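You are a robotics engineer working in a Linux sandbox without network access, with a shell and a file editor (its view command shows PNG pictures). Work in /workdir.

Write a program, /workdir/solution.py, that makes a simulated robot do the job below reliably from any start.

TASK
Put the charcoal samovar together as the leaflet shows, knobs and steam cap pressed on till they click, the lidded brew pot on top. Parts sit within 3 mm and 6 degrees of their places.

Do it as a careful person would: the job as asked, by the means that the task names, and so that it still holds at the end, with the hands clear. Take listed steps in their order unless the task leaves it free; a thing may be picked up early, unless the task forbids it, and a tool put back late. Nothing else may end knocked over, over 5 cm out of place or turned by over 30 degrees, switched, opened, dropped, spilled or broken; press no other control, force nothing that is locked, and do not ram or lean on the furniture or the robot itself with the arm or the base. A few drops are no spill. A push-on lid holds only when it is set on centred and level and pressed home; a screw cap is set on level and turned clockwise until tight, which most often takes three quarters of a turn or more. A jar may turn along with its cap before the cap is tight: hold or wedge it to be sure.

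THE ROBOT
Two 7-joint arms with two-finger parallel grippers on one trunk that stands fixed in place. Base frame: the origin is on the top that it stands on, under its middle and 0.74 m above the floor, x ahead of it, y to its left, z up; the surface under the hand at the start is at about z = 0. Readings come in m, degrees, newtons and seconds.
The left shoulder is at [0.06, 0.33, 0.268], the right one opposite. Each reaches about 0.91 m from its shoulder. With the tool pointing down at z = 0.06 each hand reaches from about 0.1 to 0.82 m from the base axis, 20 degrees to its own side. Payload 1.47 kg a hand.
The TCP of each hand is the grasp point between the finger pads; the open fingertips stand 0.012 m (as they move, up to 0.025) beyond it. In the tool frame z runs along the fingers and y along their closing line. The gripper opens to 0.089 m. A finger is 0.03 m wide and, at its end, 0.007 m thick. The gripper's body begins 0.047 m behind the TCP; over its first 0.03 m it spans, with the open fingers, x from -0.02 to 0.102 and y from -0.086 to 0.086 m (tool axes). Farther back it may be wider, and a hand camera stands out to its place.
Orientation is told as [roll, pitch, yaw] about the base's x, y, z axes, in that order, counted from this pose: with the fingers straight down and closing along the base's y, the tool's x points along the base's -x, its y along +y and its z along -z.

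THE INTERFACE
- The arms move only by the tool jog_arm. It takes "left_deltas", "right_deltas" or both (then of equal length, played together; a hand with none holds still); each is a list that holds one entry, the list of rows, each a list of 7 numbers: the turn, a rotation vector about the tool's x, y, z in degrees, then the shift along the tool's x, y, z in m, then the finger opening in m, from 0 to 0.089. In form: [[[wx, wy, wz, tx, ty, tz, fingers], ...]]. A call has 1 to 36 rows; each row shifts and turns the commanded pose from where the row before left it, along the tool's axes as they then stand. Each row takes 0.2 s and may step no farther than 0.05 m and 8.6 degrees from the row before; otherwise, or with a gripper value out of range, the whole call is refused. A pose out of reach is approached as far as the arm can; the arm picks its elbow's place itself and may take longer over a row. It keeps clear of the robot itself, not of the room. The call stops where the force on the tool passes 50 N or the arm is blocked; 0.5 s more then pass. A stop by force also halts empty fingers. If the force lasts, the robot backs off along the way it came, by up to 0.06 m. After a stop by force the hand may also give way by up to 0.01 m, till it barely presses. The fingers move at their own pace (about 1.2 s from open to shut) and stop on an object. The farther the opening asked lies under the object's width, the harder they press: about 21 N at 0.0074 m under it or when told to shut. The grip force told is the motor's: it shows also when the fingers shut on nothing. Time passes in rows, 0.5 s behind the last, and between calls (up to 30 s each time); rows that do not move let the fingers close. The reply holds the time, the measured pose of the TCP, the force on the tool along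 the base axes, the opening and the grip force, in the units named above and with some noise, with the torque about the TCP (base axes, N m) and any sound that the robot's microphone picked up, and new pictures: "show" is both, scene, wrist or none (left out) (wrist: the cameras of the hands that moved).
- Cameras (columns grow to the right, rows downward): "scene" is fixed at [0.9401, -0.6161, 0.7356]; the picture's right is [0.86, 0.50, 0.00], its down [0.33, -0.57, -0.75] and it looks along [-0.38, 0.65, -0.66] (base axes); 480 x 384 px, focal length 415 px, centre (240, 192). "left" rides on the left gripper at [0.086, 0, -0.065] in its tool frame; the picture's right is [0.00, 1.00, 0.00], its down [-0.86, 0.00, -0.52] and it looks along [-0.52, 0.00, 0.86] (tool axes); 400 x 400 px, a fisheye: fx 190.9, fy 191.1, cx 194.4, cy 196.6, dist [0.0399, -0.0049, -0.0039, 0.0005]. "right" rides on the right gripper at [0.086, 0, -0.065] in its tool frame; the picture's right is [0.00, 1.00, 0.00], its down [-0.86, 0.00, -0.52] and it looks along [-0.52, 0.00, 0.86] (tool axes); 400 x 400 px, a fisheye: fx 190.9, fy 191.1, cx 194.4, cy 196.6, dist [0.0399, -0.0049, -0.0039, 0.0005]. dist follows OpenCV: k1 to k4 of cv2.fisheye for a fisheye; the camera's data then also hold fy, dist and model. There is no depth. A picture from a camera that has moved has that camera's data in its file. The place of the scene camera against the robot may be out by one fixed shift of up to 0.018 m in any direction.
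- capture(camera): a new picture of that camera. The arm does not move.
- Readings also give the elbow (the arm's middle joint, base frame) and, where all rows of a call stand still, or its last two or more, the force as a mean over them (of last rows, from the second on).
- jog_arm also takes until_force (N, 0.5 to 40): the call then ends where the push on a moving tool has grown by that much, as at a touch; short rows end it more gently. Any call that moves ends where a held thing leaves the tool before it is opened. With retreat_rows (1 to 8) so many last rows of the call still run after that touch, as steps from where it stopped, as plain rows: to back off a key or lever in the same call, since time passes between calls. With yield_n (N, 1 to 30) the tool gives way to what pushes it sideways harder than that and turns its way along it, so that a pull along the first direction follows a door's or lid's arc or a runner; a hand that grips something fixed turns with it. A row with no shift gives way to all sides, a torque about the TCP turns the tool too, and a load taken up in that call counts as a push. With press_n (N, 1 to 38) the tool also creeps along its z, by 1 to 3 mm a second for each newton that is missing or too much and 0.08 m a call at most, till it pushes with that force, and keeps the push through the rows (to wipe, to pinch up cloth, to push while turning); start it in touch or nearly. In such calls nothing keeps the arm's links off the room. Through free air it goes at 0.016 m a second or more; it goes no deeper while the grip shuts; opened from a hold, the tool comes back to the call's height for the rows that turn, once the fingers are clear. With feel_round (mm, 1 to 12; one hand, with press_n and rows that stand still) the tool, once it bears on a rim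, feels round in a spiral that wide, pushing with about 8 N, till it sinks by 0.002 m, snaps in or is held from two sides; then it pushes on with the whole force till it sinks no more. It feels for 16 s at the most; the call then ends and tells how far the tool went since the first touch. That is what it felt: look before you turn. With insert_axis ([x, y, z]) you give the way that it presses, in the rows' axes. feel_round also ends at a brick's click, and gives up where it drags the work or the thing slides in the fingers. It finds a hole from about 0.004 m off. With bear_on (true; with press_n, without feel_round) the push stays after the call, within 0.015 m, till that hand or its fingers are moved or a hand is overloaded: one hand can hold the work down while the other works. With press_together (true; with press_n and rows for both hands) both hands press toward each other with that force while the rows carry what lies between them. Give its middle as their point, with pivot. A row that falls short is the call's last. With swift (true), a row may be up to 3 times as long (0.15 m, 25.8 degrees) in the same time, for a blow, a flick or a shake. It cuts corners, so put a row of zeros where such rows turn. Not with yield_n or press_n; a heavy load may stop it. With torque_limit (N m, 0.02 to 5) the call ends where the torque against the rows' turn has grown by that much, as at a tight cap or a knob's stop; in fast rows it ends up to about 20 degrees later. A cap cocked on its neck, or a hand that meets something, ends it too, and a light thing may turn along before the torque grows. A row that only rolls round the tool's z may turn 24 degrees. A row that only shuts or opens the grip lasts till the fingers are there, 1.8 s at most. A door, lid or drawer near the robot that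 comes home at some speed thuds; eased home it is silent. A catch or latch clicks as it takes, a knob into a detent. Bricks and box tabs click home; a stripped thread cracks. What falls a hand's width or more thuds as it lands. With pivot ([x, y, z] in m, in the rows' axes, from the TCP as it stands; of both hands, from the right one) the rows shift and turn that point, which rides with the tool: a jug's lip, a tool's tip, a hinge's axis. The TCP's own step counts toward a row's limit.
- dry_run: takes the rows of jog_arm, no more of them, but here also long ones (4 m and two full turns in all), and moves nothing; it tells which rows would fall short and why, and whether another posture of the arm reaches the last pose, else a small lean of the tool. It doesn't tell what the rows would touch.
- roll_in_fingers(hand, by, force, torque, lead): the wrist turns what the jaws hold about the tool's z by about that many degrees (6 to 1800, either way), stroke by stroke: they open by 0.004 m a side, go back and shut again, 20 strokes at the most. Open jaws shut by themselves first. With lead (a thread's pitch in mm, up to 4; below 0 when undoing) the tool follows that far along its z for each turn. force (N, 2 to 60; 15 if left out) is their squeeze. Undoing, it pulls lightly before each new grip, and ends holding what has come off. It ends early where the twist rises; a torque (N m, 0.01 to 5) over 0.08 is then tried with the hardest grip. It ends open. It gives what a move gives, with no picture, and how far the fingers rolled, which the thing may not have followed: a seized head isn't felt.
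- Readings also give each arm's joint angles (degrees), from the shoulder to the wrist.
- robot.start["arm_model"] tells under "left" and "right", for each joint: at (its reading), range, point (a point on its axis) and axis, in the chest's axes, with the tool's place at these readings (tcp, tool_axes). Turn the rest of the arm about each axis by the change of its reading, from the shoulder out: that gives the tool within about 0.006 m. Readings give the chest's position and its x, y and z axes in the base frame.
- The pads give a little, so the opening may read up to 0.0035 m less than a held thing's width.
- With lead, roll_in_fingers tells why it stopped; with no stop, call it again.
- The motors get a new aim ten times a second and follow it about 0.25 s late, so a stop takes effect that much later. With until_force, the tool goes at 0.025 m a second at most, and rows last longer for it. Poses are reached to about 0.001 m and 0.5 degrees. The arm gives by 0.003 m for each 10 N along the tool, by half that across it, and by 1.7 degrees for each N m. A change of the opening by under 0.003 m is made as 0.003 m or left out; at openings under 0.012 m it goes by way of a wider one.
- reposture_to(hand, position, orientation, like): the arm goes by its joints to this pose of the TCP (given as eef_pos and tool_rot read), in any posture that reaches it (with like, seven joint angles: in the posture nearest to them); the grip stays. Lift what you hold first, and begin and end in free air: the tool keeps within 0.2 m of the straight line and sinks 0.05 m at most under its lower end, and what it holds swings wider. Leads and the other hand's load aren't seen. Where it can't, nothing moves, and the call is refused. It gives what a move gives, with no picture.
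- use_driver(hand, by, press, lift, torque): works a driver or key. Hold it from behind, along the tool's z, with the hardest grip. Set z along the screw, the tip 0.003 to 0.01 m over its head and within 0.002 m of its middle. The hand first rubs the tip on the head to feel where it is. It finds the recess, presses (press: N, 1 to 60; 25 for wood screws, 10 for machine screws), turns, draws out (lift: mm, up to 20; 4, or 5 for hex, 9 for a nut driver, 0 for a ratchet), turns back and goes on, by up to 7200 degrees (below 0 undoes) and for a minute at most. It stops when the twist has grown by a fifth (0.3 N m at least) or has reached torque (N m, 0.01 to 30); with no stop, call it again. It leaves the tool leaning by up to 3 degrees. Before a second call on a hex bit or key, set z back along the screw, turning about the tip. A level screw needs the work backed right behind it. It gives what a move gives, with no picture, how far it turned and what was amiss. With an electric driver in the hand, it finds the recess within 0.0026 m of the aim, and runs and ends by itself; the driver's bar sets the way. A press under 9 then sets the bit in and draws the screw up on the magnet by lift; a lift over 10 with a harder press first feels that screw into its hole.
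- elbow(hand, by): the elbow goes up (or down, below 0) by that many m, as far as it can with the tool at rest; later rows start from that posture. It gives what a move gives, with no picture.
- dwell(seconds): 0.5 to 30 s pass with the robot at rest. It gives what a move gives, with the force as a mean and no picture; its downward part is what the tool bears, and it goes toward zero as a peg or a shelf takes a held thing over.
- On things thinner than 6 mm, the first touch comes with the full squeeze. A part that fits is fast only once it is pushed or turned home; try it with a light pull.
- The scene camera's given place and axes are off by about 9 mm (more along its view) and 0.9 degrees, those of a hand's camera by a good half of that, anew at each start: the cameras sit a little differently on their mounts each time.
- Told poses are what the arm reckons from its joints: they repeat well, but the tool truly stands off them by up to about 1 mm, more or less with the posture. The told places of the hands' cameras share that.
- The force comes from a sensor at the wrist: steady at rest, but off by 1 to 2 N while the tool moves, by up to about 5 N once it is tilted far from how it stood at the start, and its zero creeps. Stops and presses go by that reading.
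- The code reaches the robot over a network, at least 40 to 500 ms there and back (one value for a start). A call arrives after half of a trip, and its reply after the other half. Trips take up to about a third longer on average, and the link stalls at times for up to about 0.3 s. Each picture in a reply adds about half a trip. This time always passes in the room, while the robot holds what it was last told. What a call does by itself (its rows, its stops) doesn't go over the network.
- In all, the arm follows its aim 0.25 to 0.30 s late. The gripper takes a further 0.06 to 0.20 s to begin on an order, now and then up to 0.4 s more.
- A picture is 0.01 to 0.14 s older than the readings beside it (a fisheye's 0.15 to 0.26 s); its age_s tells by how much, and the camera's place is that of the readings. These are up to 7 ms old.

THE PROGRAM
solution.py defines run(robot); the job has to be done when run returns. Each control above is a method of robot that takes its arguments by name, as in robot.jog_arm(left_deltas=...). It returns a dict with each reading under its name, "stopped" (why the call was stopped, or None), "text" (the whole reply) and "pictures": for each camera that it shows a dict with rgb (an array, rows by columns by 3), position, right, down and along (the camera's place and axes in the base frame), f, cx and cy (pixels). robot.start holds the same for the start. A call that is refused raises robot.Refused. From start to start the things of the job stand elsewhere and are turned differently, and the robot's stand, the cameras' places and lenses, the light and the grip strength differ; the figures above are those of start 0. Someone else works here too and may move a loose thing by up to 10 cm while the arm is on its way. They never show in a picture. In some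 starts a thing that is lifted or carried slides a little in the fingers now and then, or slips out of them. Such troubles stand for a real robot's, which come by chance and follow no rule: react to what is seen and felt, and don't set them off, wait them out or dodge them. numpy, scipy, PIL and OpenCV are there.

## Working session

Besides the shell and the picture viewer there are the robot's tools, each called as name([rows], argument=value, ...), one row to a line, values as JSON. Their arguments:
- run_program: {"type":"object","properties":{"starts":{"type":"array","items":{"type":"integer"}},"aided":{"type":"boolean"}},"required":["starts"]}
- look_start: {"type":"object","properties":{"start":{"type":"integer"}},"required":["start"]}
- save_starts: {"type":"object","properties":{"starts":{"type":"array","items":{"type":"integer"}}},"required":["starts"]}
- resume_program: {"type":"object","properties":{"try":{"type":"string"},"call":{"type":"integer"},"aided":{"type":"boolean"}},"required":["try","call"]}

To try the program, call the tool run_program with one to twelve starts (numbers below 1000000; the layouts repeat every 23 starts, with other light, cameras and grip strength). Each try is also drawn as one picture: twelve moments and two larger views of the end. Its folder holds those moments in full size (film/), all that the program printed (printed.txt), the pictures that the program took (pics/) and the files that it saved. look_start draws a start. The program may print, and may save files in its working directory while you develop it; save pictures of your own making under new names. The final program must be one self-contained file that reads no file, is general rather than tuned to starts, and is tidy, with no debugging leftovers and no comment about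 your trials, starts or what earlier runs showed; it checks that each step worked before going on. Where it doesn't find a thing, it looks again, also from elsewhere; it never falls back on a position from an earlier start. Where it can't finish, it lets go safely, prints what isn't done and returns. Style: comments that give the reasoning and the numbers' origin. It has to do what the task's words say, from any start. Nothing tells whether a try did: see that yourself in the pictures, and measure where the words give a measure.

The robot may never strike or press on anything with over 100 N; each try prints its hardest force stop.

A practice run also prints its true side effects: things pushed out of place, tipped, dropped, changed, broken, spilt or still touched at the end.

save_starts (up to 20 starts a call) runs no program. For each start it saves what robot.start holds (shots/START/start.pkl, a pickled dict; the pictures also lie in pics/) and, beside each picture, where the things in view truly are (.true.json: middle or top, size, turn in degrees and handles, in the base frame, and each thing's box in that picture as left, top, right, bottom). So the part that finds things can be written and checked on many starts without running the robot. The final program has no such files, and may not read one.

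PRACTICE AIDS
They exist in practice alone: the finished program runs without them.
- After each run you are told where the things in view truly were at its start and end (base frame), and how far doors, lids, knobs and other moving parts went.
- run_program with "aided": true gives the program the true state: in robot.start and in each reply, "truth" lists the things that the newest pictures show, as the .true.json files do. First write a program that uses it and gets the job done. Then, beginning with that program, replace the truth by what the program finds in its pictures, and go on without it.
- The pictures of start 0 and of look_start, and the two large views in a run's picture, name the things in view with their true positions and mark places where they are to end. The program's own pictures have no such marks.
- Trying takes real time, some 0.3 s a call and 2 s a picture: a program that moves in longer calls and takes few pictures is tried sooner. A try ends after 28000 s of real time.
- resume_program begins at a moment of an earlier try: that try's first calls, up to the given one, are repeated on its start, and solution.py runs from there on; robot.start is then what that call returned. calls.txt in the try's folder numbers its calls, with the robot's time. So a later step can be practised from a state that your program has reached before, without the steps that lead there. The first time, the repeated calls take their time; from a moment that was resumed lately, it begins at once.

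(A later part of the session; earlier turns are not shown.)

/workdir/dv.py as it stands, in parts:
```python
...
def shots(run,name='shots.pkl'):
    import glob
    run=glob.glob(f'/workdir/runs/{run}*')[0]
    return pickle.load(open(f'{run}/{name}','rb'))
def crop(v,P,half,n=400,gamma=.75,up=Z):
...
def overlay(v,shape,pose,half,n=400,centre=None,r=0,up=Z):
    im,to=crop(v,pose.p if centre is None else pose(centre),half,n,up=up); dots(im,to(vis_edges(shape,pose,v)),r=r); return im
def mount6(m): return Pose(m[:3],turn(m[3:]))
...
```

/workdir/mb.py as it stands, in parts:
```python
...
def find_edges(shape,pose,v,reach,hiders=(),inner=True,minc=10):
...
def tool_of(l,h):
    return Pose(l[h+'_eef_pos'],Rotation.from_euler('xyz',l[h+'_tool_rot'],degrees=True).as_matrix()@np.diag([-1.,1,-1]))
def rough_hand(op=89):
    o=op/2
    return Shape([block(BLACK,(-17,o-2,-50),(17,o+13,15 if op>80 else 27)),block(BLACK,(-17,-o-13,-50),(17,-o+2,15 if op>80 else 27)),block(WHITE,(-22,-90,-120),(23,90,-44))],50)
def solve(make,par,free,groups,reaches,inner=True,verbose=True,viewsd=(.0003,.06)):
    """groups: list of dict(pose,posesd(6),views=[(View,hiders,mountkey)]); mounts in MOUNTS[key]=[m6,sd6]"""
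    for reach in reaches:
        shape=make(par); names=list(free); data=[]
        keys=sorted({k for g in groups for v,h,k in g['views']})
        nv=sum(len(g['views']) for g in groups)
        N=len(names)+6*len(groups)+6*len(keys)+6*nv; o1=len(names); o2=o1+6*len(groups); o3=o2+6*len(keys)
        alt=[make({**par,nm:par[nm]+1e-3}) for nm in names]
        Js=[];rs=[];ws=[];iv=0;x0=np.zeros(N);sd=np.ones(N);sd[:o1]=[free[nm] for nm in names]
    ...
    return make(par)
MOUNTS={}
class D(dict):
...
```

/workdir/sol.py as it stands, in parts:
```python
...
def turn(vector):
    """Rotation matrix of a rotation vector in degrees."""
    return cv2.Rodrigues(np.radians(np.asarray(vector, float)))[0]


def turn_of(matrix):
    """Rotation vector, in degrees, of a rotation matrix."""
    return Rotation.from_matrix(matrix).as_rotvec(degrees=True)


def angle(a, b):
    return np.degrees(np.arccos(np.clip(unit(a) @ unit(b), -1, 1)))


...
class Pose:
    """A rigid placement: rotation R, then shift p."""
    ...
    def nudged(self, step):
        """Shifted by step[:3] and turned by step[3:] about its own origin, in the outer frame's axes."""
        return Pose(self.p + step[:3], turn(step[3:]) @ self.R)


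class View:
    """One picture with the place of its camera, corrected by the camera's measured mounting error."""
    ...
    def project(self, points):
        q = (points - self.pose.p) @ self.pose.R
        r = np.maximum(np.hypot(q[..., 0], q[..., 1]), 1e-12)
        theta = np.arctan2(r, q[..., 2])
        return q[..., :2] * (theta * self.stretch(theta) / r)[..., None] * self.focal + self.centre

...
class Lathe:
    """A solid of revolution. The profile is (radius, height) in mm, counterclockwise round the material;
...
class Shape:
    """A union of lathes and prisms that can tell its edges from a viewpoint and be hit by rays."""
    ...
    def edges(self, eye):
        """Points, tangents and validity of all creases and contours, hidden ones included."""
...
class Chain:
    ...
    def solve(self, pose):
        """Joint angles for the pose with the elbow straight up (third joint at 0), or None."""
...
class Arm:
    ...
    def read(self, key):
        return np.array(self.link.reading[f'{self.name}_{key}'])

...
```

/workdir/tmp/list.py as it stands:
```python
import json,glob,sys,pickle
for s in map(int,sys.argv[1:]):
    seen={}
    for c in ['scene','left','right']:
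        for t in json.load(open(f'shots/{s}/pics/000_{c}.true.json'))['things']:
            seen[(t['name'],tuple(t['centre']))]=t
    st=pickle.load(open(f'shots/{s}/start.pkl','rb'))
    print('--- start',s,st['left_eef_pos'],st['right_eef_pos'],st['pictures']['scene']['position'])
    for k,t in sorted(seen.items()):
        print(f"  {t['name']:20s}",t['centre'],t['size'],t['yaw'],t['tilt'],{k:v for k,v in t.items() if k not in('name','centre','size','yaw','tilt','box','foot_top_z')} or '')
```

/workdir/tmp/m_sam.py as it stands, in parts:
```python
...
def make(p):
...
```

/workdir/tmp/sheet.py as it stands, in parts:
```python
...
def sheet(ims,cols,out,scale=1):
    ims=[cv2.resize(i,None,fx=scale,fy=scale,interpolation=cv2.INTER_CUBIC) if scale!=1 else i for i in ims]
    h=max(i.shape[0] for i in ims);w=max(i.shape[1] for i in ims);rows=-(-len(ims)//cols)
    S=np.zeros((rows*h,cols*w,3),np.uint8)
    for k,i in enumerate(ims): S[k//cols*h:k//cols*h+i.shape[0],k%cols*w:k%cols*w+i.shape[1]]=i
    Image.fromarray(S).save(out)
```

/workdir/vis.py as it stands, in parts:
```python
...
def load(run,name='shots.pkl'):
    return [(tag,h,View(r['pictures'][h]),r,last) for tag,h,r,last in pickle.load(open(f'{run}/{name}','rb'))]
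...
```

```bash
cd /workdir && cat > tmp/c5.py <<'E'
from m_sam import *
import time
par,M,pose14=pickle.load(open('tmp/sam.pkl','rb'))
hand=rough_hand(); G=[]
for st in ('008_start5','008_start6','008_start22'):
    S=shots(st); t=[t for tag,h,r,l in S for t in r.get('truth',[]) if t['name']=='charcoal samovar'][0]
    pose=Pose([*t['centre'][:2],0],turn(Z*t['yaw']))@Pose([0,.0265,0])
    for h in('left','right'): MOUNTS[st+h]=[np.zeros(6),np.r_[[.006]*3,[.6]*3]]
    g=dict(pose=pose,sd=[.001,.001,1e-9,1e-9,1e-9,.5],views=[(View(r['pictures'][h]),[(hand,tool_of(l,h))],st+h) for tag,h,r,l in S if tag=='cal'])
    t0=time.time(); print(st,len(g['views']),pose.p)
    solve(make,par,{},[g],[12,12,10,8,6,4],inner=False,viewsd=(1e-6,1e-4))
    solve(make,par,{},[g],[3,2,2,1.5,1.5]); print(time.time()-t0)
    G.append(g)
pickle.dump((G,MOUNTS),open('tmp/g008.pkl','wb'))
sh=make(par)
sheet([overlay(g['views'][k][0],sh,g['pose'],.11,500,(0,0,.085)) for g in G for k in(3,20)],3,'tmp/a.png')
E
./py tmp/c5.py
```

```text
008_start5 32 [0.57 0.09 0.  ]
med 0.779 23314 
008_start5left [-3.48  6.35 -7.52 -0.08 -0.04 -0.25] [0.24 0.25 0.12 0.07 0.06 0.05]
008_start5right [ 2.68  5.57  0.05  0.11 -0.04 -0.08] [0.24 0.23 0.12 0.07 0.06 0.04]
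pose [570.63  88.77  -0.  ] [  0.     0.   -21.56] tilt 0.0
med 0.353 33111 
008_start5left [-4.2   4.86 -8.24 -0.52  0.13 -0.25] [0.17 0.14 0.1  0.04 0.05 0.05]
008_start5right [ 2.33  4.64  0.54 -0.14  0.03 -0.03] [0.17 0.13 0.1  0.03 0.04 0.05]
pose [570.63  88.71  -0.  ] [  0.     0.   -21.71] tilt 0.0
13.175110816955566
008_start6 32 [ 0.57 -0.03  0.  ]
med 0.567 21907 
008_start6left [ 6.69  1.35 -8.64 -0.07 -0.02  0.  ] [0.24 0.25 0.12 0.07 0.06 0.04]
008_start6right [ 0.32 -2.24  1.55  0.2  -0.12 -0.33] [0.31 0.25 0.14 0.06 0.08 0.04]
pose [571.09 -27.04  -0.  ] [  0.    -0.   -28.59] tilt 0.0
med 0.305 30446 
008_start6left [ 6.84  1.33 -9.49 -0.05 -0.06 -0.09] [0.17 0.15 0.1  0.04 0.04 0.04]
008_start6right [ 0.51 -2.51  1.27  0.15 -0.18 -0.3 ] [0.18 0.14 0.11 0.03 0.04 0.04]
pose [571.08 -27.09  -0.  ] [  0.     0.   -28.55] tilt 0.0
12.989106893539429
008_start22 32 [ 0.47 -0.05  0.  ]
med 0.65 22565 
008_start22left [-2.29  0.97 -8.09  0.43  0.89  0.09] [0.24 0.23 0.14 0.06 0.07 0.05]
008_start22right [-0.1  -2.39  4.62  0.15  0.32  0.07] [0.19 0.17 0.1  0.05 0.05 0.03]
pose [471.78 -48.48  -0.  ] [ -0.     0.   -82.91] tilt 0.0
med 0.338 31761 
008_start22left [-0.66 -0.22 -8.95  0.08  0.44 -0.05] [0.19 0.15 0.11 0.04 0.05 0.05]
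008_start22right [ 0.04 -2.96  4.32  0.01  0.28  0.11] [0.16 0.13 0.1  0.03 0.04 0.04]
pose [472.1  -48.58  -0.  ] [ -0.   -0.  -82.9] tilt 0.0
12.899830102920532
```

View /workdir/tmp/a.png

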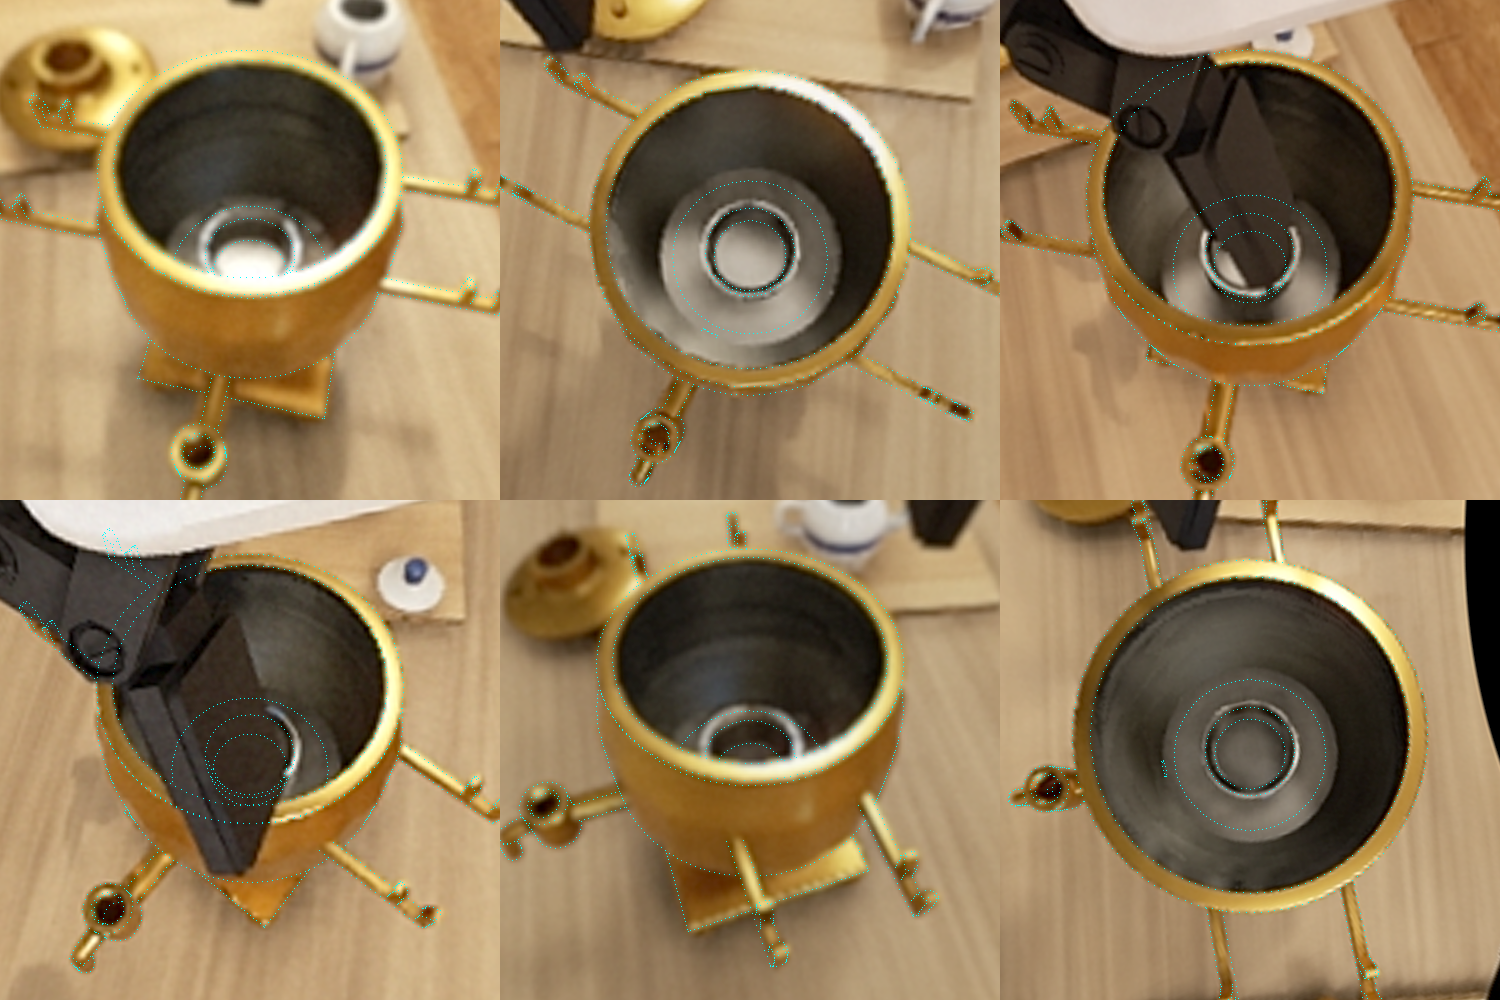

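```bash
cd /workdir && python3 - <<'E'
s=open('mb.py').read()
i=s.index('def solve('); j=s.index('MOUNTS={}')
new='''def setcam(v,m):
    if not hasattr(v,'f0'): v.f0=v.focal.copy(); v.c0=v.centre.copy()
    v.pose=v.told@mount6(m[:6]); v.focal=v.f0*(1+m[6]/100); v.centre=v.c0+m[7:9]
def solve(make,par,free,groups,reaches,inner=True,verbose=True,viewsd=(.0003,.06),minc=10):
    """groups: list of dict(pose,sd(6),views=[(View,hiders,mountkey)]); mounts in MOUNTS[key]=[m9,sd9]"""
    for k in MOUNTS:
        if len(MOUNTS[k][0])==6: MOUNTS[k][0]=np.r_[MOUNTS[k][0],0,0,0]
        if len(MOUNTS[k][1])==6: MOUNTS[k][1]=np.r_[MOUNTS[k][1],1e-7,1e-7,1e-7]
    for reach in reaches:
        shape=make(par); names=list(free)
        keys=sorted({k for g in groups for v,h,k in g['views']})
        nv=sum(len(g['views']) for g in groups)
        o1=len(names); o2=o1+6*len(groups); o3=o2+9*len(keys); N=o3+6*nv
        alt=[make({**par,nm:par[nm]+1e-3}) for nm in names]
        B=[];iv=0;x0=np.zeros(N);sd=np.ones(N);sd[:o1]=[free[nm] for nm in names]
        for gi,g in enumerate(groups):
            sd[o1+6*gi:o1+6*gi+6]=g['sd']
            for v,hid,key in g['views']:
                if not hasattr(v,'own'): v.own=np.zeros(6)
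                m=MOUNTS[key][0]+np.r_[v.own,0,0,0]; setcam(v,m); pose=g['pose']
                idx,uv,n,w=find_edges(shape,pose,v,reach,hid,inner,minc)
                eye=pose.inv(v.pose.p); P=shape.edges(eye)[0][idx]
                f=lambda W:((v.project(W)-uv)*n).sum(1)
                r=f(pose(P)); J=np.zeros((len(r),o1+21))
                for k,a in enumerate(alt):
                    Q=a.edges(eye)[0]
                    if len(Q)==len(shape.edges(eye)[0]) if k<0 else len(a.rims[0])==len(shape.rims[0]) and len(a.limb_run)==len(shape.limb_run): J[:,k]=(f(pose(Q[idx]))-r)/1e-3
                for k in range(9):
                    e=np.zeros(9); e[k]=1e-6 if k<3 else 1e-4
                    if k<6: J[:,o1+k]=(f(pose.nudged(e[:6])(P))-r)/e[k]
                    setcam(v,m+e); J[:,o1+6+k]=(f(pose(P))-r)/e[k]; setcam(v,m)
                J[:,o1+15:]=J[:,o1+6:o1+12]; ki=o2+9*keys.index(key)
                sd[ki:ki+9]=MOUNTS[key][1]; sd[o3+6*iv:][:6]=np.repeat(viewsd,3); x0[o3+6*iv:][:6]=-v.own
                B.append((np.r_[:o1,o1+6*gi:o1+6*gi+6,ki:ki+9,o3+6*iv:o3+6*iv+6],J,r,w**2));iv+=1
        sc=max(.5,reach/3);dx=np.zeros(N)
        for _ in range(6):
            H=np.diag(1/sd**2); b=-x0/sd**2
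            for c,J,r,w0 in B:
                w=w0/(1+((r+J@dx[c])/sc)**2)**2/sc**2/4
                H[np.ix_(c,c)]+=J.T@(J*w[:,None]); b[c]+=J.T@(w*r)
            dx=-np.linalg.solve(H,b)
        err=np.sqrt(np.diag(np.linalg.inv(H)))
        for k,nm in enumerate(names): par[nm]+=dx[k]
        iv=0
        for gi,g in enumerate(groups):
            g['pose']=g['pose'].nudged(dx[o1+6*gi:o1+6*gi+6])
            for v,h,k in g['views']: v.own+=dx[o3+6*iv:][:6]; iv+=1
        for k,key in enumerate(keys): MOUNTS[key][0]=MOUNTS[key][0]+dx[o2+9*k:][:9]
        for g in groups:
            for v,h,k in g['views']: setcam(v,MOUNTS[k][0]+np.r_[v.own,0,0,0])
    if verbose:
        res=np.concatenate([r+J@dx[c] for c,J,r,w in B]); U=[1e3,1e3,1e3,1,1,1,1,1,1]
        print('med',np.median(abs(res)).round(3),len(res),' '.join(f'{nm}={par[nm]:.2f}({err[k]:.2f})' for k,nm in enumerate(names)))
        for k,key in enumerate(keys):
            if max(MOUNTS[key][1])>1e-5: print(key,MOUNTS[key][0]*U,err[o2+9*k:][:9]*U)
        for g in groups: print('pose',g['pose'].p*1e3,turn_of(g['pose'].R),'tilt',angle(g['pose'].axis,Z).round(1))
    return make(par)
'''
open('mb.py','w').write(s[:i]+new+s[j:])
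E
cat > tmp/c6.py <<'E'
from m_sam import *
import time
par,M,pose14=pickle.load(open('tmp/sam.pkl','rb'))
G,M=pickle.load(open('tmp/g008.pkl','rb')); MOUNTS.update(M)
par['rf']=38.5123; par['zf']=66.0123
for k in MOUNTS: MOUNTS[k][1]=np.r_[[.002]*3,[.3]*3,.5,2,2]
free={k:1.0 for k in par if k!='zt'}
for g in G: g['sd']=[.001,.001,.001,1e-9,1e-9,.5]
sh=solve(make,par,free,G,[2,2,1.5,1.5,1.5,1.5])
pickle.dump((G,MOUNTS,par),open('tmp/g008b.pkl','wb'))
for g in G: print(np.array([v.own for v,h,k in g['views']]).std(0)*[1e3,1e3,1e3,1,1,1])
E
time ./py tmp/c6.py
```

```text
med 0.297 93864 r1=39.30(0.82) z1=62.57(0.90) r2=57.89(0.09) z2=87.29(0.36) r3=58.52(0.06) z3=109.47(0.76) r4=57.15(0.09) z4=127.32(0.40) r5=50.49(1.00) ro=51.70(0.59) zo=149.26(0.89) ro2=52.13(0.04) ri=46.62(0.03) zi=150.40(0.05) rf=41.86(0.09) zf=66.51(0.25) rs=18.86(0.12) zs=81.04(0.30) rs2=19.54(0.09) rb=16.43(0.11) zb=72.57(0.86) tz0=67.08(0.20) tr=9.75(1.00) tz=90.07(0.12) tc=6.50(0.05) th=5.74(0.07) ty=87.92(0.07) pr=3.21(0.09) pz=73.49(0.21) sr=3.68(0.06) sz0=80.43(0.49) sy1=109.70(0.17) sz1=70.56(0.38) sy2=110.62(0.15) sz2=57.04(0.33) b=47.43(0.06) bz0=18.64(0.19) bz=18.59(0.22) nr=32.40(0.20) fy=23.46(0.02) fr=2.58(0.02) fz=120.03(0.07) fe=95.20(0.10) fx=87.80(0.06) g0=3.50(0.04) g1=7.86(0.03) ft=134.30(0.09) fc=129.82(0.14) fw=1.96(0.02)
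008_start22left [-0.44  0.21 -7.68  0.07  0.54 -0.06  0.26  0.35  0.35] [0.19 0.2  0.36 0.15 0.16 0.05 0.15 0.55 0.54]
008_start22right [ 0.04 -2.57  6.1   0.02  0.22  0.1  -0.05 -0.3   0.15] [0.18 0.18 0.29 0.12 0.11 0.04 0.12 0.41 0.43]
008_start5left [-4.27  5.67 -6.83 -0.74  0.09 -0.26 -0.41 -0.19  0.9 ] [0.18 0.2  0.33 0.13 0.15 0.05 0.14 0.53 0.46]
008_start5right [ 2.11  5.3   1.67  0.02 -0.31 -0.03 -0.25 -1.32 -0.44] [0.17 0.18 0.31 0.12 0.13 0.05 0.13 0.47 0.42]
008_start6left [ 6.56  1.71 -7.69  0.12 -0.29 -0.08 -0.06 -0.93 -0.36] [0.19 0.19 0.34 0.12 0.14 0.04 0.14 0.51 0.42]
008_start6right [ 0.65 -1.84  3.06  0.24  0.03 -0.33 -0.07  0.68 -0.04] [0.21 0.19 0.37 0.13 0.14 0.04 0.15 0.51 0.49]
pose [570.56  88.72   1.05] [  0.     0.   -21.71] tilt 0.0
pose [571.07 -27.27  -0.28] [  0.     0.   -28.53] tilt 0.0
pose [472.03 -48.44  -0.45] [ -0.   -0.  -82.9] tilt 0.0
[0.45 0.4  0.22 0.05 0.06 0.03]
[0.19 0.29 0.2  0.05 0.03 0.02]
[0.31 0.29 0.19 0.04 0.04 0.02]
real	0m29.392s
user	0m28.170s
sys	0m1.130s
```

```bash
cd /workdir
cat > tmp/v1.py <<'E'
from mb import *
S=shots('007'); m=mount6(np.array([-.0013,-.0017,.0095,.5,1.1,-.4]))
for k,(tag,h,r,l) in enumerate(S):
    if k>=20: print(k,tag,h,end='; ')
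ims=[]
names={'key':'tap key','grip':'wooden grip','cap':'steam cap','flue':'copper flue'}
for k in (20,22,24,26,28,31,33,35,36,37,38,39):
    tag,h,r,l=S[k]; v=View(r['pictures'][h],m)
    al=v.pose.axis
    t=min([t for t in r['truth'] if 'board' not in t['name']],key=lambda t:angle(np.array(t['centre'])-v.pose.p,al))
    ims.append(crop(v,t['centre'],max(t['size'])*.65,350)[0])
sheet(ims,4,'tmp/a.png')
E
./py tmp/v1.py
```

```text
20 tap key right; 21 tap key right; 22 tap key right; 23 tap key right; 24 tap key right; 25 tap key right; 26 tap key right; 27 tap key right; 28 tap key right; 29 tap key right; 30 tap key right; 31 wooden grip right; 32 wooden grip right; 33 wooden grip right; 34 wooden grip right; 35 steam cap right; 36 steam cap right; 37 steam cap right; 38 copper flue right; 39 copper flue right; 40 ring lid left; 41 ring lid left; 42 ring lid left; 43 ring lid left; 44 ring lid left; 45 ring lid left; 46 samovar crown left; 47 samovar crown left; 48 samovar crown left; 49 samovar crown left; 50 samovar crown left; 51 little brew pot left; 52 brew pot lid left; 53 brew pot lid left; 54 brew pot lid left; 55 brew pot lid left; 56 brew pot lid left; 57 brew pot lid left; 58 brew pot lid left; 59 brew pot lid left; 60 brew pot lid left; 
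```

View /workdir/tmp/a.png

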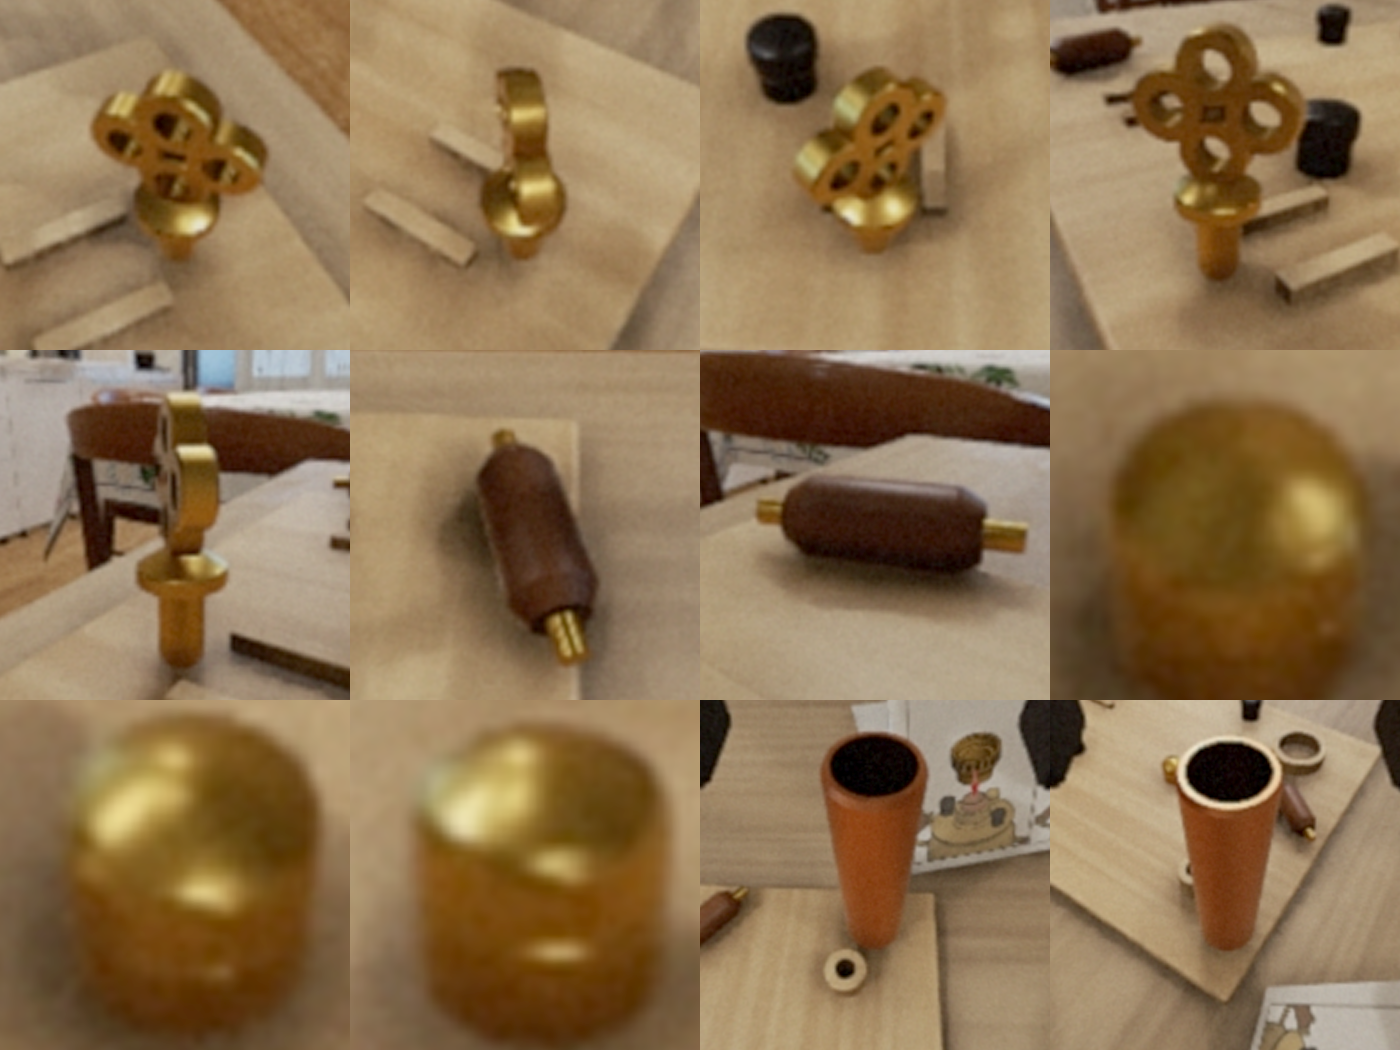

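```bash
cd /workdir && ./py tmp/list.py 11 3 && cat > tmp/v2.py <<'E'
from mb import *
S=shots('007'); m=Pose()
ims=[]
for k in (40,42,44,45,46,48,49,50,51,54,57,60):
    tag,h,r,l=S[k]; v=View(r['pictures'][h],m)
    t=[t for t in r['truth'] if t['name']==tag][0]
    ims.append(crop(v,t['centre'],max(t['size'])*.7+.005,350)[0])
sheet(ims,4,'tmp/a.png')
E
./py tmp/v2.py
```

```text
--- start 11 [0.3594, 0.1555, 0.3249] [0.3713, -0.1232, 0.3684] [ 0.9063 -0.4535  0.8634]
  black lid knob       [0.62, -0.09, 0.011] [0.02, 0.02, 0.021] -157.0 0 
  black lid knob       [0.682, -0.205, 0.011] [0.02, 0.02, 0.021] 169.0 0 
  brew pot lid         [0.581, 0.422, 0.023] [0.04, 0.04, 0.026] 129.0 0 
  charcoal samovar     [0.525, 0.039, 0.075] [0.192, 0.173, 0.15] 90.0 0 
  copper flue          [0.511, -0.339, 0.07] [0.032, 0.032, 0.12] 36.0 0 
  drying board         [0.542, 0.316, 0.005] [0.24, 0.29, 0.01] 88.0 0 
  little brew pot      [0.601, 0.279, 0.036] [0.102, 0.058, 0.052] -15.0 0 
  polishing board      [0.527, -0.222, 0.015] [0.24, 0.29, 0.029] 92.0 0 
  ring lid             [0.448, 0.221, 0.026] [0.108, 0.108, 0.032] -171.0 0 
  samovar crown        [0.404, 0.342, 0.027] [0.058, 0.058, 0.034] 1.0 0 
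  samovar leaflet      [0.213, -0.051, 0.133] [0.42, 0.193, 0.265] 98.0 0 
  steam cap            [0.605, -0.311, 0.019] [0.017, 0.017, 0.018] 127.0 0 
  tap key              [0.44, -0.193, 0.037] [0.032, 0.018, 0.053] -9.0 0 
  wooden grip          [0.388, -0.113, 0.019] [0.018, 0.055, 0.018] 36.0 9 
  wooden grip          [0.504, -0.11, 0.019] [0.018, 0.055, 0.018] 76.0 9 
--- start 3 [0.3791, 0.0973, 0.3692] [0.3485, -0.3046, 0.3739] [ 1.1257 -0.7991  1.1053]
  black lid knob       [0.574, -0.445, 0.011] [0.02, 0.02, 0.021] -167.0 0 
  black lid knob       [0.665, -0.309, 0.021] [0.02, 0.02, 0.021] -89.0 0 
  brew pot lid         [0.417, 0.347, 0.023] [0.04, 0.04, 0.026] 178.0 0 
  charcoal samovar     [0.631, -0.026, 0.075] [0.192, 0.173, 0.15] 144.0 0 
  copper flue          [0.524, -0.297, 0.07] [0.032, 0.032, 0.12] -178.0 0 
  drying board         [0.543, 0.238, 0.005] [0.24, 0.29, 0.01] 91.0 0 
  little brew pot      [0.648, 0.197, 0.036] [0.102, 0.058, 0.052] 27.0 0 
  polishing board      [0.54, -0.315, 0.015] [0.24, 0.29, 0.029] 90.0 0 
  ring lid             [0.401, 0.155, 0.026] [0.108, 0.108, 0.032] 11.0 0 
  samovar crown        [0.494, 0.294, 0.027] [0.058, 0.058, 0.034] 149.0 0 
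  samovar leaflet      [0.192, -0.014, 0.133] [0.42, 0.193, 0.265] 82.0 0 
  steam cap            [0.362, -0.255, 0.009] [0.017, 0.017, 0.018] -173.0 180 
  tap key              [0.656, -0.414, 0.037] [0.032, 0.018, 0.053] 5.0 0 
  wooden grip          [0.578, -0.31, 0.019] [0.018, 0.055, 0.018] -136.0 0 
  wooden grip          [0.593, -0.206, 0.019] [0.018, 0.055, 0.018] -151.0 0 
```

View /workdir/tmp/a.png

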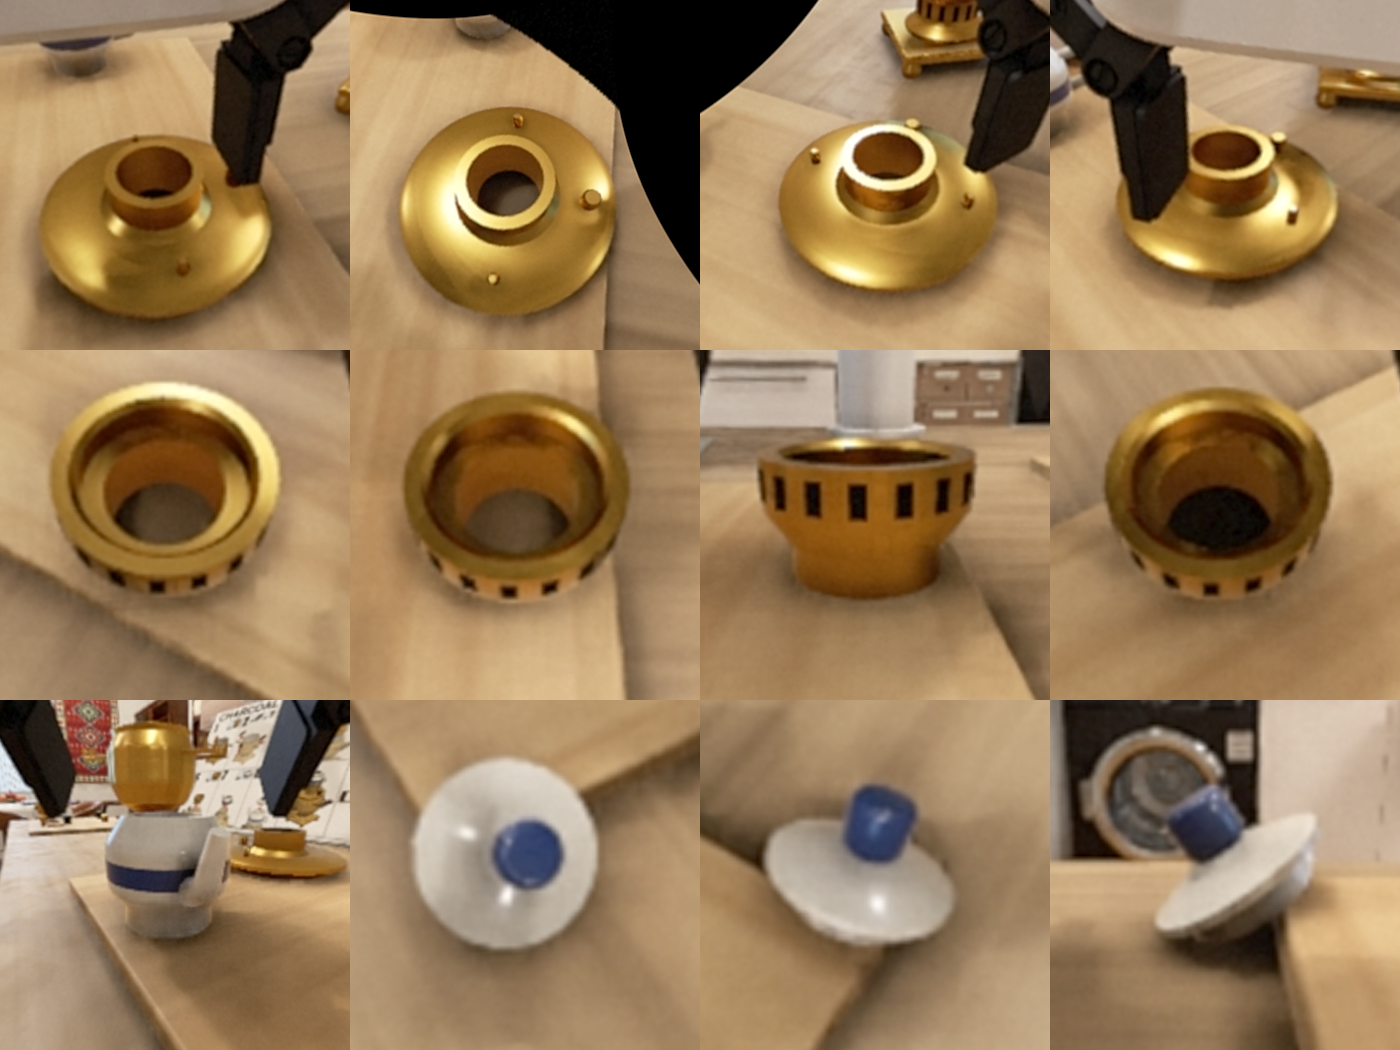

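```bash
cd /workdir && cat > tmp/m_parts.py <<'E'
from mb import *
def lid(p):
    p=D(p)
    return Shape([Lathe(BRASS,[(p.ri,p.zu),(p.rp-3,p.zu),(p.rp-3,0),(p.rp,0),(p.rp,p.z0),(p.R,p.z0),(p.R,p.z1),(p.rm,p.zm),(p.rc,p.z2),(p.rc,p.H),(p.ri,p.H),(p.ri,p.zu)]),
      *[rod(BRASS,p.pr,(s*p.px,0,10),(s*p.px,0,p.pz)) for s in(-1,1)],rod(BRASS,p.vr,(0,p.vy,10),(0,p.vy,p.vz))],1.5)
def crown(p):
    p=D(p)
    return Shape([Lathe(BRASS,[(p.ri,0),(p.r0,0),(p.r0,p.z0),(p.R,p.z1),(p.R,p.H),(p.rt,p.H),(p.rw,p.zw),(p.rw,p.zf),(p.ri,p.zf2),(p.ri,0)])],1.5)
def potlid(p):
    p=D(p)
    return Shape([Lathe(WHITE,[(0,0),(p.r0,0),(p.r1,p.za),(p.r1,p.z0),(p.R,p.z0),(p.R,p.z1),(p.rm,p.zm),(p.rn,p.z2,BLUE),(p.rk,p.z3),(p.rk,p.z4),(p.rt,p.H),(0,p.H)])],1.2)
def pot(p):
    p=D(p)
    return Shape([Lathe(WHITE,[(0,0),(p.r0,0),(p.r0,p.z0),(p.R0,p.z1),(p.R,p.b0,BLUE),(p.R,p.b1,WHITE),(p.R2,p.z2),(p.rt,p.H),(p.ri,p.H),(p.ri,p.H-6),(24,30),(15,8),(0,8)]),
      rod(WHITE,p.sr,(p.sx0,0,p.sz0),(p.sx1,0,p.sz1)),rod(WHITE,p.sr2,(p.sx1,0,p.sz1),(p.sx2,0,p.sz2)),
      rod(WHITE,p.hr,(-24,0,p.hz1),(p.hx,0,p.hz1)),rod(WHITE,p.hr,(p.hx,0,p.hz1),(p.hx2,0,p.hz0)),rod(WHITE,p.hr,(p.hx2,0,p.hz0),(-24,0,p.hz00))],1.5)
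def grip(p):
    p=D(p)
    return Shape([Lathe(BRASS,[(0,-p.L),(p.rp,-p.L),(p.rp,-p.l,BROWN),(p.re,-p.l),(p.R,-p.lc),(p.R,p.lc),(p.re,p.l),(p.rp,p.l,BRASS),(p.rp,p.L),(0,p.L)])],1.2)
def flue(p):
    p=D(p)
    return Shape([Lathe(COPPER,[(p.ri,0),(p.r0,0),(p.R,p.z0),(p.R,p.z1),(p.r1,p.H),(p.ri,p.H,BLACK),(p.ri,0)])],2)
def cap(p):
    p=D(p)
    return Shape([Lathe(BRASS,[(p.ri,0),(p.r0,0),(p.R,p.z1),(p.rm,p.zm),(p.rt,p.H),(0,p.H),(0,p.zh),(p.ri,p.zh),(p.ri,0)])],1.)
def knob(p):
    p=D(p)
    return Shape([Lathe(BLACK,[(p.ri,0),(p.r0,0),(p.r1,p.z0),(p.R,p.z1),(p.R,p.z2),(p.rt,p.H),(0,p.H),(0,10),(p.ri,10),(p.ri,0)])],1.)
def key(p):
    p=D(p)
    rings=[Lathe(BRASS,[(p.hi,-p.t),(p.ho,-p.t),(p.ho,p.t),(p.hi,p.t),(p.hi,-p.t)],(x,0,p.zc+z),Y) for x,z in((p.dx,0),(-p.dx,0),(0,p.dz),(0,-p.dz))]
    return Shape([Lathe(BRASS,[(0,0),(p.r0,0),(p.rs,p.z0),(p.rs,p.z1),(p.R,p.z1),(p.R,p.z2),(p.rn,p.z3),(0,p.z3)]),*rings],1.)
PAR=dict(lid=dict(ri=17,zu=14,rp=45.5,z0=6,R=54,z1=9,rm=38,zm=16,rc=22,z2=20,H=32,pr=2,px=39,pz=23,vr=4,vy=39,vz=23),
 crown=dict(ri=17,r0=21,z0=10,R=29,z1=22,H=34,rt=24,rw=23,zw=32,zf=24,zf2=20),
 potlid=dict(r0=13,r1=15,za=3,z0=6,R=20,z1=8,rm=12,zm=12,rn=5,z2=14,rk=6.5,z3=16,z4=24.5,rt=5,H=26),
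 pot=dict(r0=20,z0=8,R0=28,z1=18,R=29,b0=22,b1=30,R2=28,z2=40,rt=21,H=50,ri=16,sr=5,sr2=3.5,sx0=25,sz0=20,sx1=40,sz1=30,sx2=50,sz2=48,hr=3,hz1=42,hx=-46,hx2=-46,hz0=22,hz00=18),
 grip=dict(L=27.5,rp=3,l=20,re=6,R=9,lc=15.5),flue=dict(ri=13,r0=14.5,R=16,z0=2,z1=118,r1=14.5,H=120),
 cap=dict(ri=4,r0=8.5,R=8.5,z1=14,rm=7,zm=16.5,rt=3,H=18,zh=10),knob=dict(ri=2.2,r0=8.5,r1=8.5,z0=10,R=10,z1=13,z2=19,rt=7,H=21),
 key=dict(hi=3.6,ho=7,t=3.3,zc=37,dx=9,dz=9,r0=3,rs=4.3,z0=1.5,z1=16,R=9,z2=18,rn=4,z3=22))
PAR={n:{k:v+.0123 for k,v in p.items()} for n,p in PAR.items()}
MAKE=dict(lid=lid,crown=crown,potlid=potlid,pot=pot,grip=grip,flue=flue,cap=cap,knob=knob,key=key)
NAME=dict(lid='ring lid',crown='samovar crown',potlid='brew pot lid',pot='little brew pot',grip='wooden grip',flue='copper flue',cap='steam cap',knob='black lid knob',key='tap key')
def tpose(t):
    R=turn(Z*t['yaw'])
    if t['name']=='wooden grip': return Pose(t['centre'],R@turn(X*90))
    return Pose(np.array(t['centre'])-[0,0,t['size'][2]/2],R)
E
cat > tmp/c7.py <<'E'
from m_parts import *
S=shots('007'); hand=rough_hand()
MOUNTS['r']=[np.array([-.0013,-.0017,.0105,.5,1.1,-.4]),np.r_[[1e-7]*6]]
MOUNTS['l']=[np.zeros(6),np.r_[[.005]*3,[.4]*3]]
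def group(ks,name,sd):
    t=[t for t in S[ks[-1]][2]['truth'] if t['name']==name]
    v=View(S[ks[-1]][2]['pictures'][S[ks[-1]][1]]); t=min(t,key=lambda t:angle(np.array(t['centre'])-v.pose.p,v.pose.axis)); print(t['centre'],t['yaw'],t['tilt'])
    return dict(pose=tpose(t),sd=sd,views=[(View(S[k][2]['pictures'][S[k][1]]),[(hand,tool_of(S[k][3],S[k][1]))],S[k][1][0]) for k in ks])
ims=[]
g=group(range(42,46),'ring lid',[.0003]*3+[1e-6,1e-6,.5]); p=PAR['lid']
solve(lid,p,{},[g],[12,10,8,6,4,3],inner=False)
sh=solve(lid,p,{k:2 for k in p if k not in('H','R','zu','rp')},[g],[3,2,2,2,1.5,1.5])
ims+=[overlay(v,sh,g['pose'],.065,400,(0,0,.016)) for v,h,k in g['views']]
MOUNTS['l'][1][:]*=.3
g=group(range(46,51),'samovar crown',[.0003]*3+[1e-6,1e-6,1e-6]); p=PAR['crown']
solve(crown,p,{},[g],[6,4,3],inner=False)
sh=solve(crown,p,{k:2 for k in p if k not in('H',)},[g],[3,2,2,2,1.5,1.5])
ims+=[overlay(v,sh,g['pose'],.04,400,(0,0,.016)) for v,h,k in g['views'][1:]]
g=group(range(20,31),'tap key',[.001]*3+[1e-6,1e-6,1]); p=PAR['key']
solve(key,p,{},[g],[4,3,2],inner=False)
sh=solve(key,p,{k:1 for k in p},[g],[3,2,2,2,1.5,1.5])
ims+=[overlay(v,sh,g['pose'],.032,400,(0,0,.026)) for v,h,k in g['views'][2::2][:4]]
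sheet(ims,4,'tmp/a.png'); pickle.dump(PAR,open('tmp/par.pkl','wb'))
E
./py tmp/c7.py
```

```text
[0.516, 0.169, 0.026] -177.0 0
med 0.324 1018 
l [ -1.77  -4.84 -11.81   0.01  -0.01   0.19  -0.     0.    -0.  ] [0.49 0.52 0.42 0.18 0.17 0.2  0.   0.   0.  ]
pose [516.22 168.94   9.97] [  -0.    0. -177.] tilt 0.0
med 0.191 1890 ri=16.57(0.07) z0=9.76(0.32) z1=9.86(0.17) rm=38.01(2.00) zm=16.01(2.00) rc=21.61(0.09) z2=17.14(0.56) pr=1.43(0.19) px=40.01(0.29) pz=20.73(0.58) vr=3.42(0.24) vy=40.03(0.51) vz=21.07(0.59)
l [ -1.33  -3.84 -12.     0.17  -0.19   0.13   0.     0.    -0.  ] [0.34 0.33 0.35 0.1  0.12 0.17 0.   0.   0.  ]
pose [515.8  169.23   9.97] [   0.    -0.  -177.1] tilt 0.0
[0.512, 0.325, 0.027] -73.0 0
med 0.575 1078 
l [ -1.8   -4.63 -11.14   0.23  -0.18   0.16   0.     0.    -0.  ] [0.32 0.35 0.4  0.11 0.12 0.12 0.   0.   0.  ]
pose [512.67 325.04   9.25] [  0.   0. -73.] tilt 0.0
med 0.311 1826 ri=17.74(0.16) r0=21.40(0.29) z0=7.90(0.67) R=28.86(0.17) z1=22.93(0.41) rt=24.23(0.17) rw=24.13(0.32) zw=33.44(1.79) zf=21.77(0.74) zf2=18.37(0.81)
l [-1.83 -5.31 -9.99  0.27 -0.19  0.11  0.    0.   -0.  ] [0.29 0.34 0.7  0.1  0.11 0.11 0.   0.   0.  ]
pose [512.68 325.02   8.22] [ -0.  -0. -73.] tilt 0.0
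[0.669, -0.287, 0.037] -49.0 0
med 0.73 1993 
pose [ 668.66 -287.76    9.8 ] [ -0.     0.   -50.79] tilt 0.0
med 0.538 3782 hi=3.44(1.00) ho=6.84(0.05) t=2.94(0.04) zc=36.88(0.43) dx=9.10(0.07) dz=8.18(0.07) r0=3.14(1.00) rs=4.71(0.08) z0=0.45(0.53) z1=16.77(0.44) R=9.01(1.00) z2=19.14(0.45) rn=3.63(0.93) z3=21.76(0.69)
pose [ 668.48 -287.99   10.1 ] [ -0.     0.   -48.95] tilt 0.0
```

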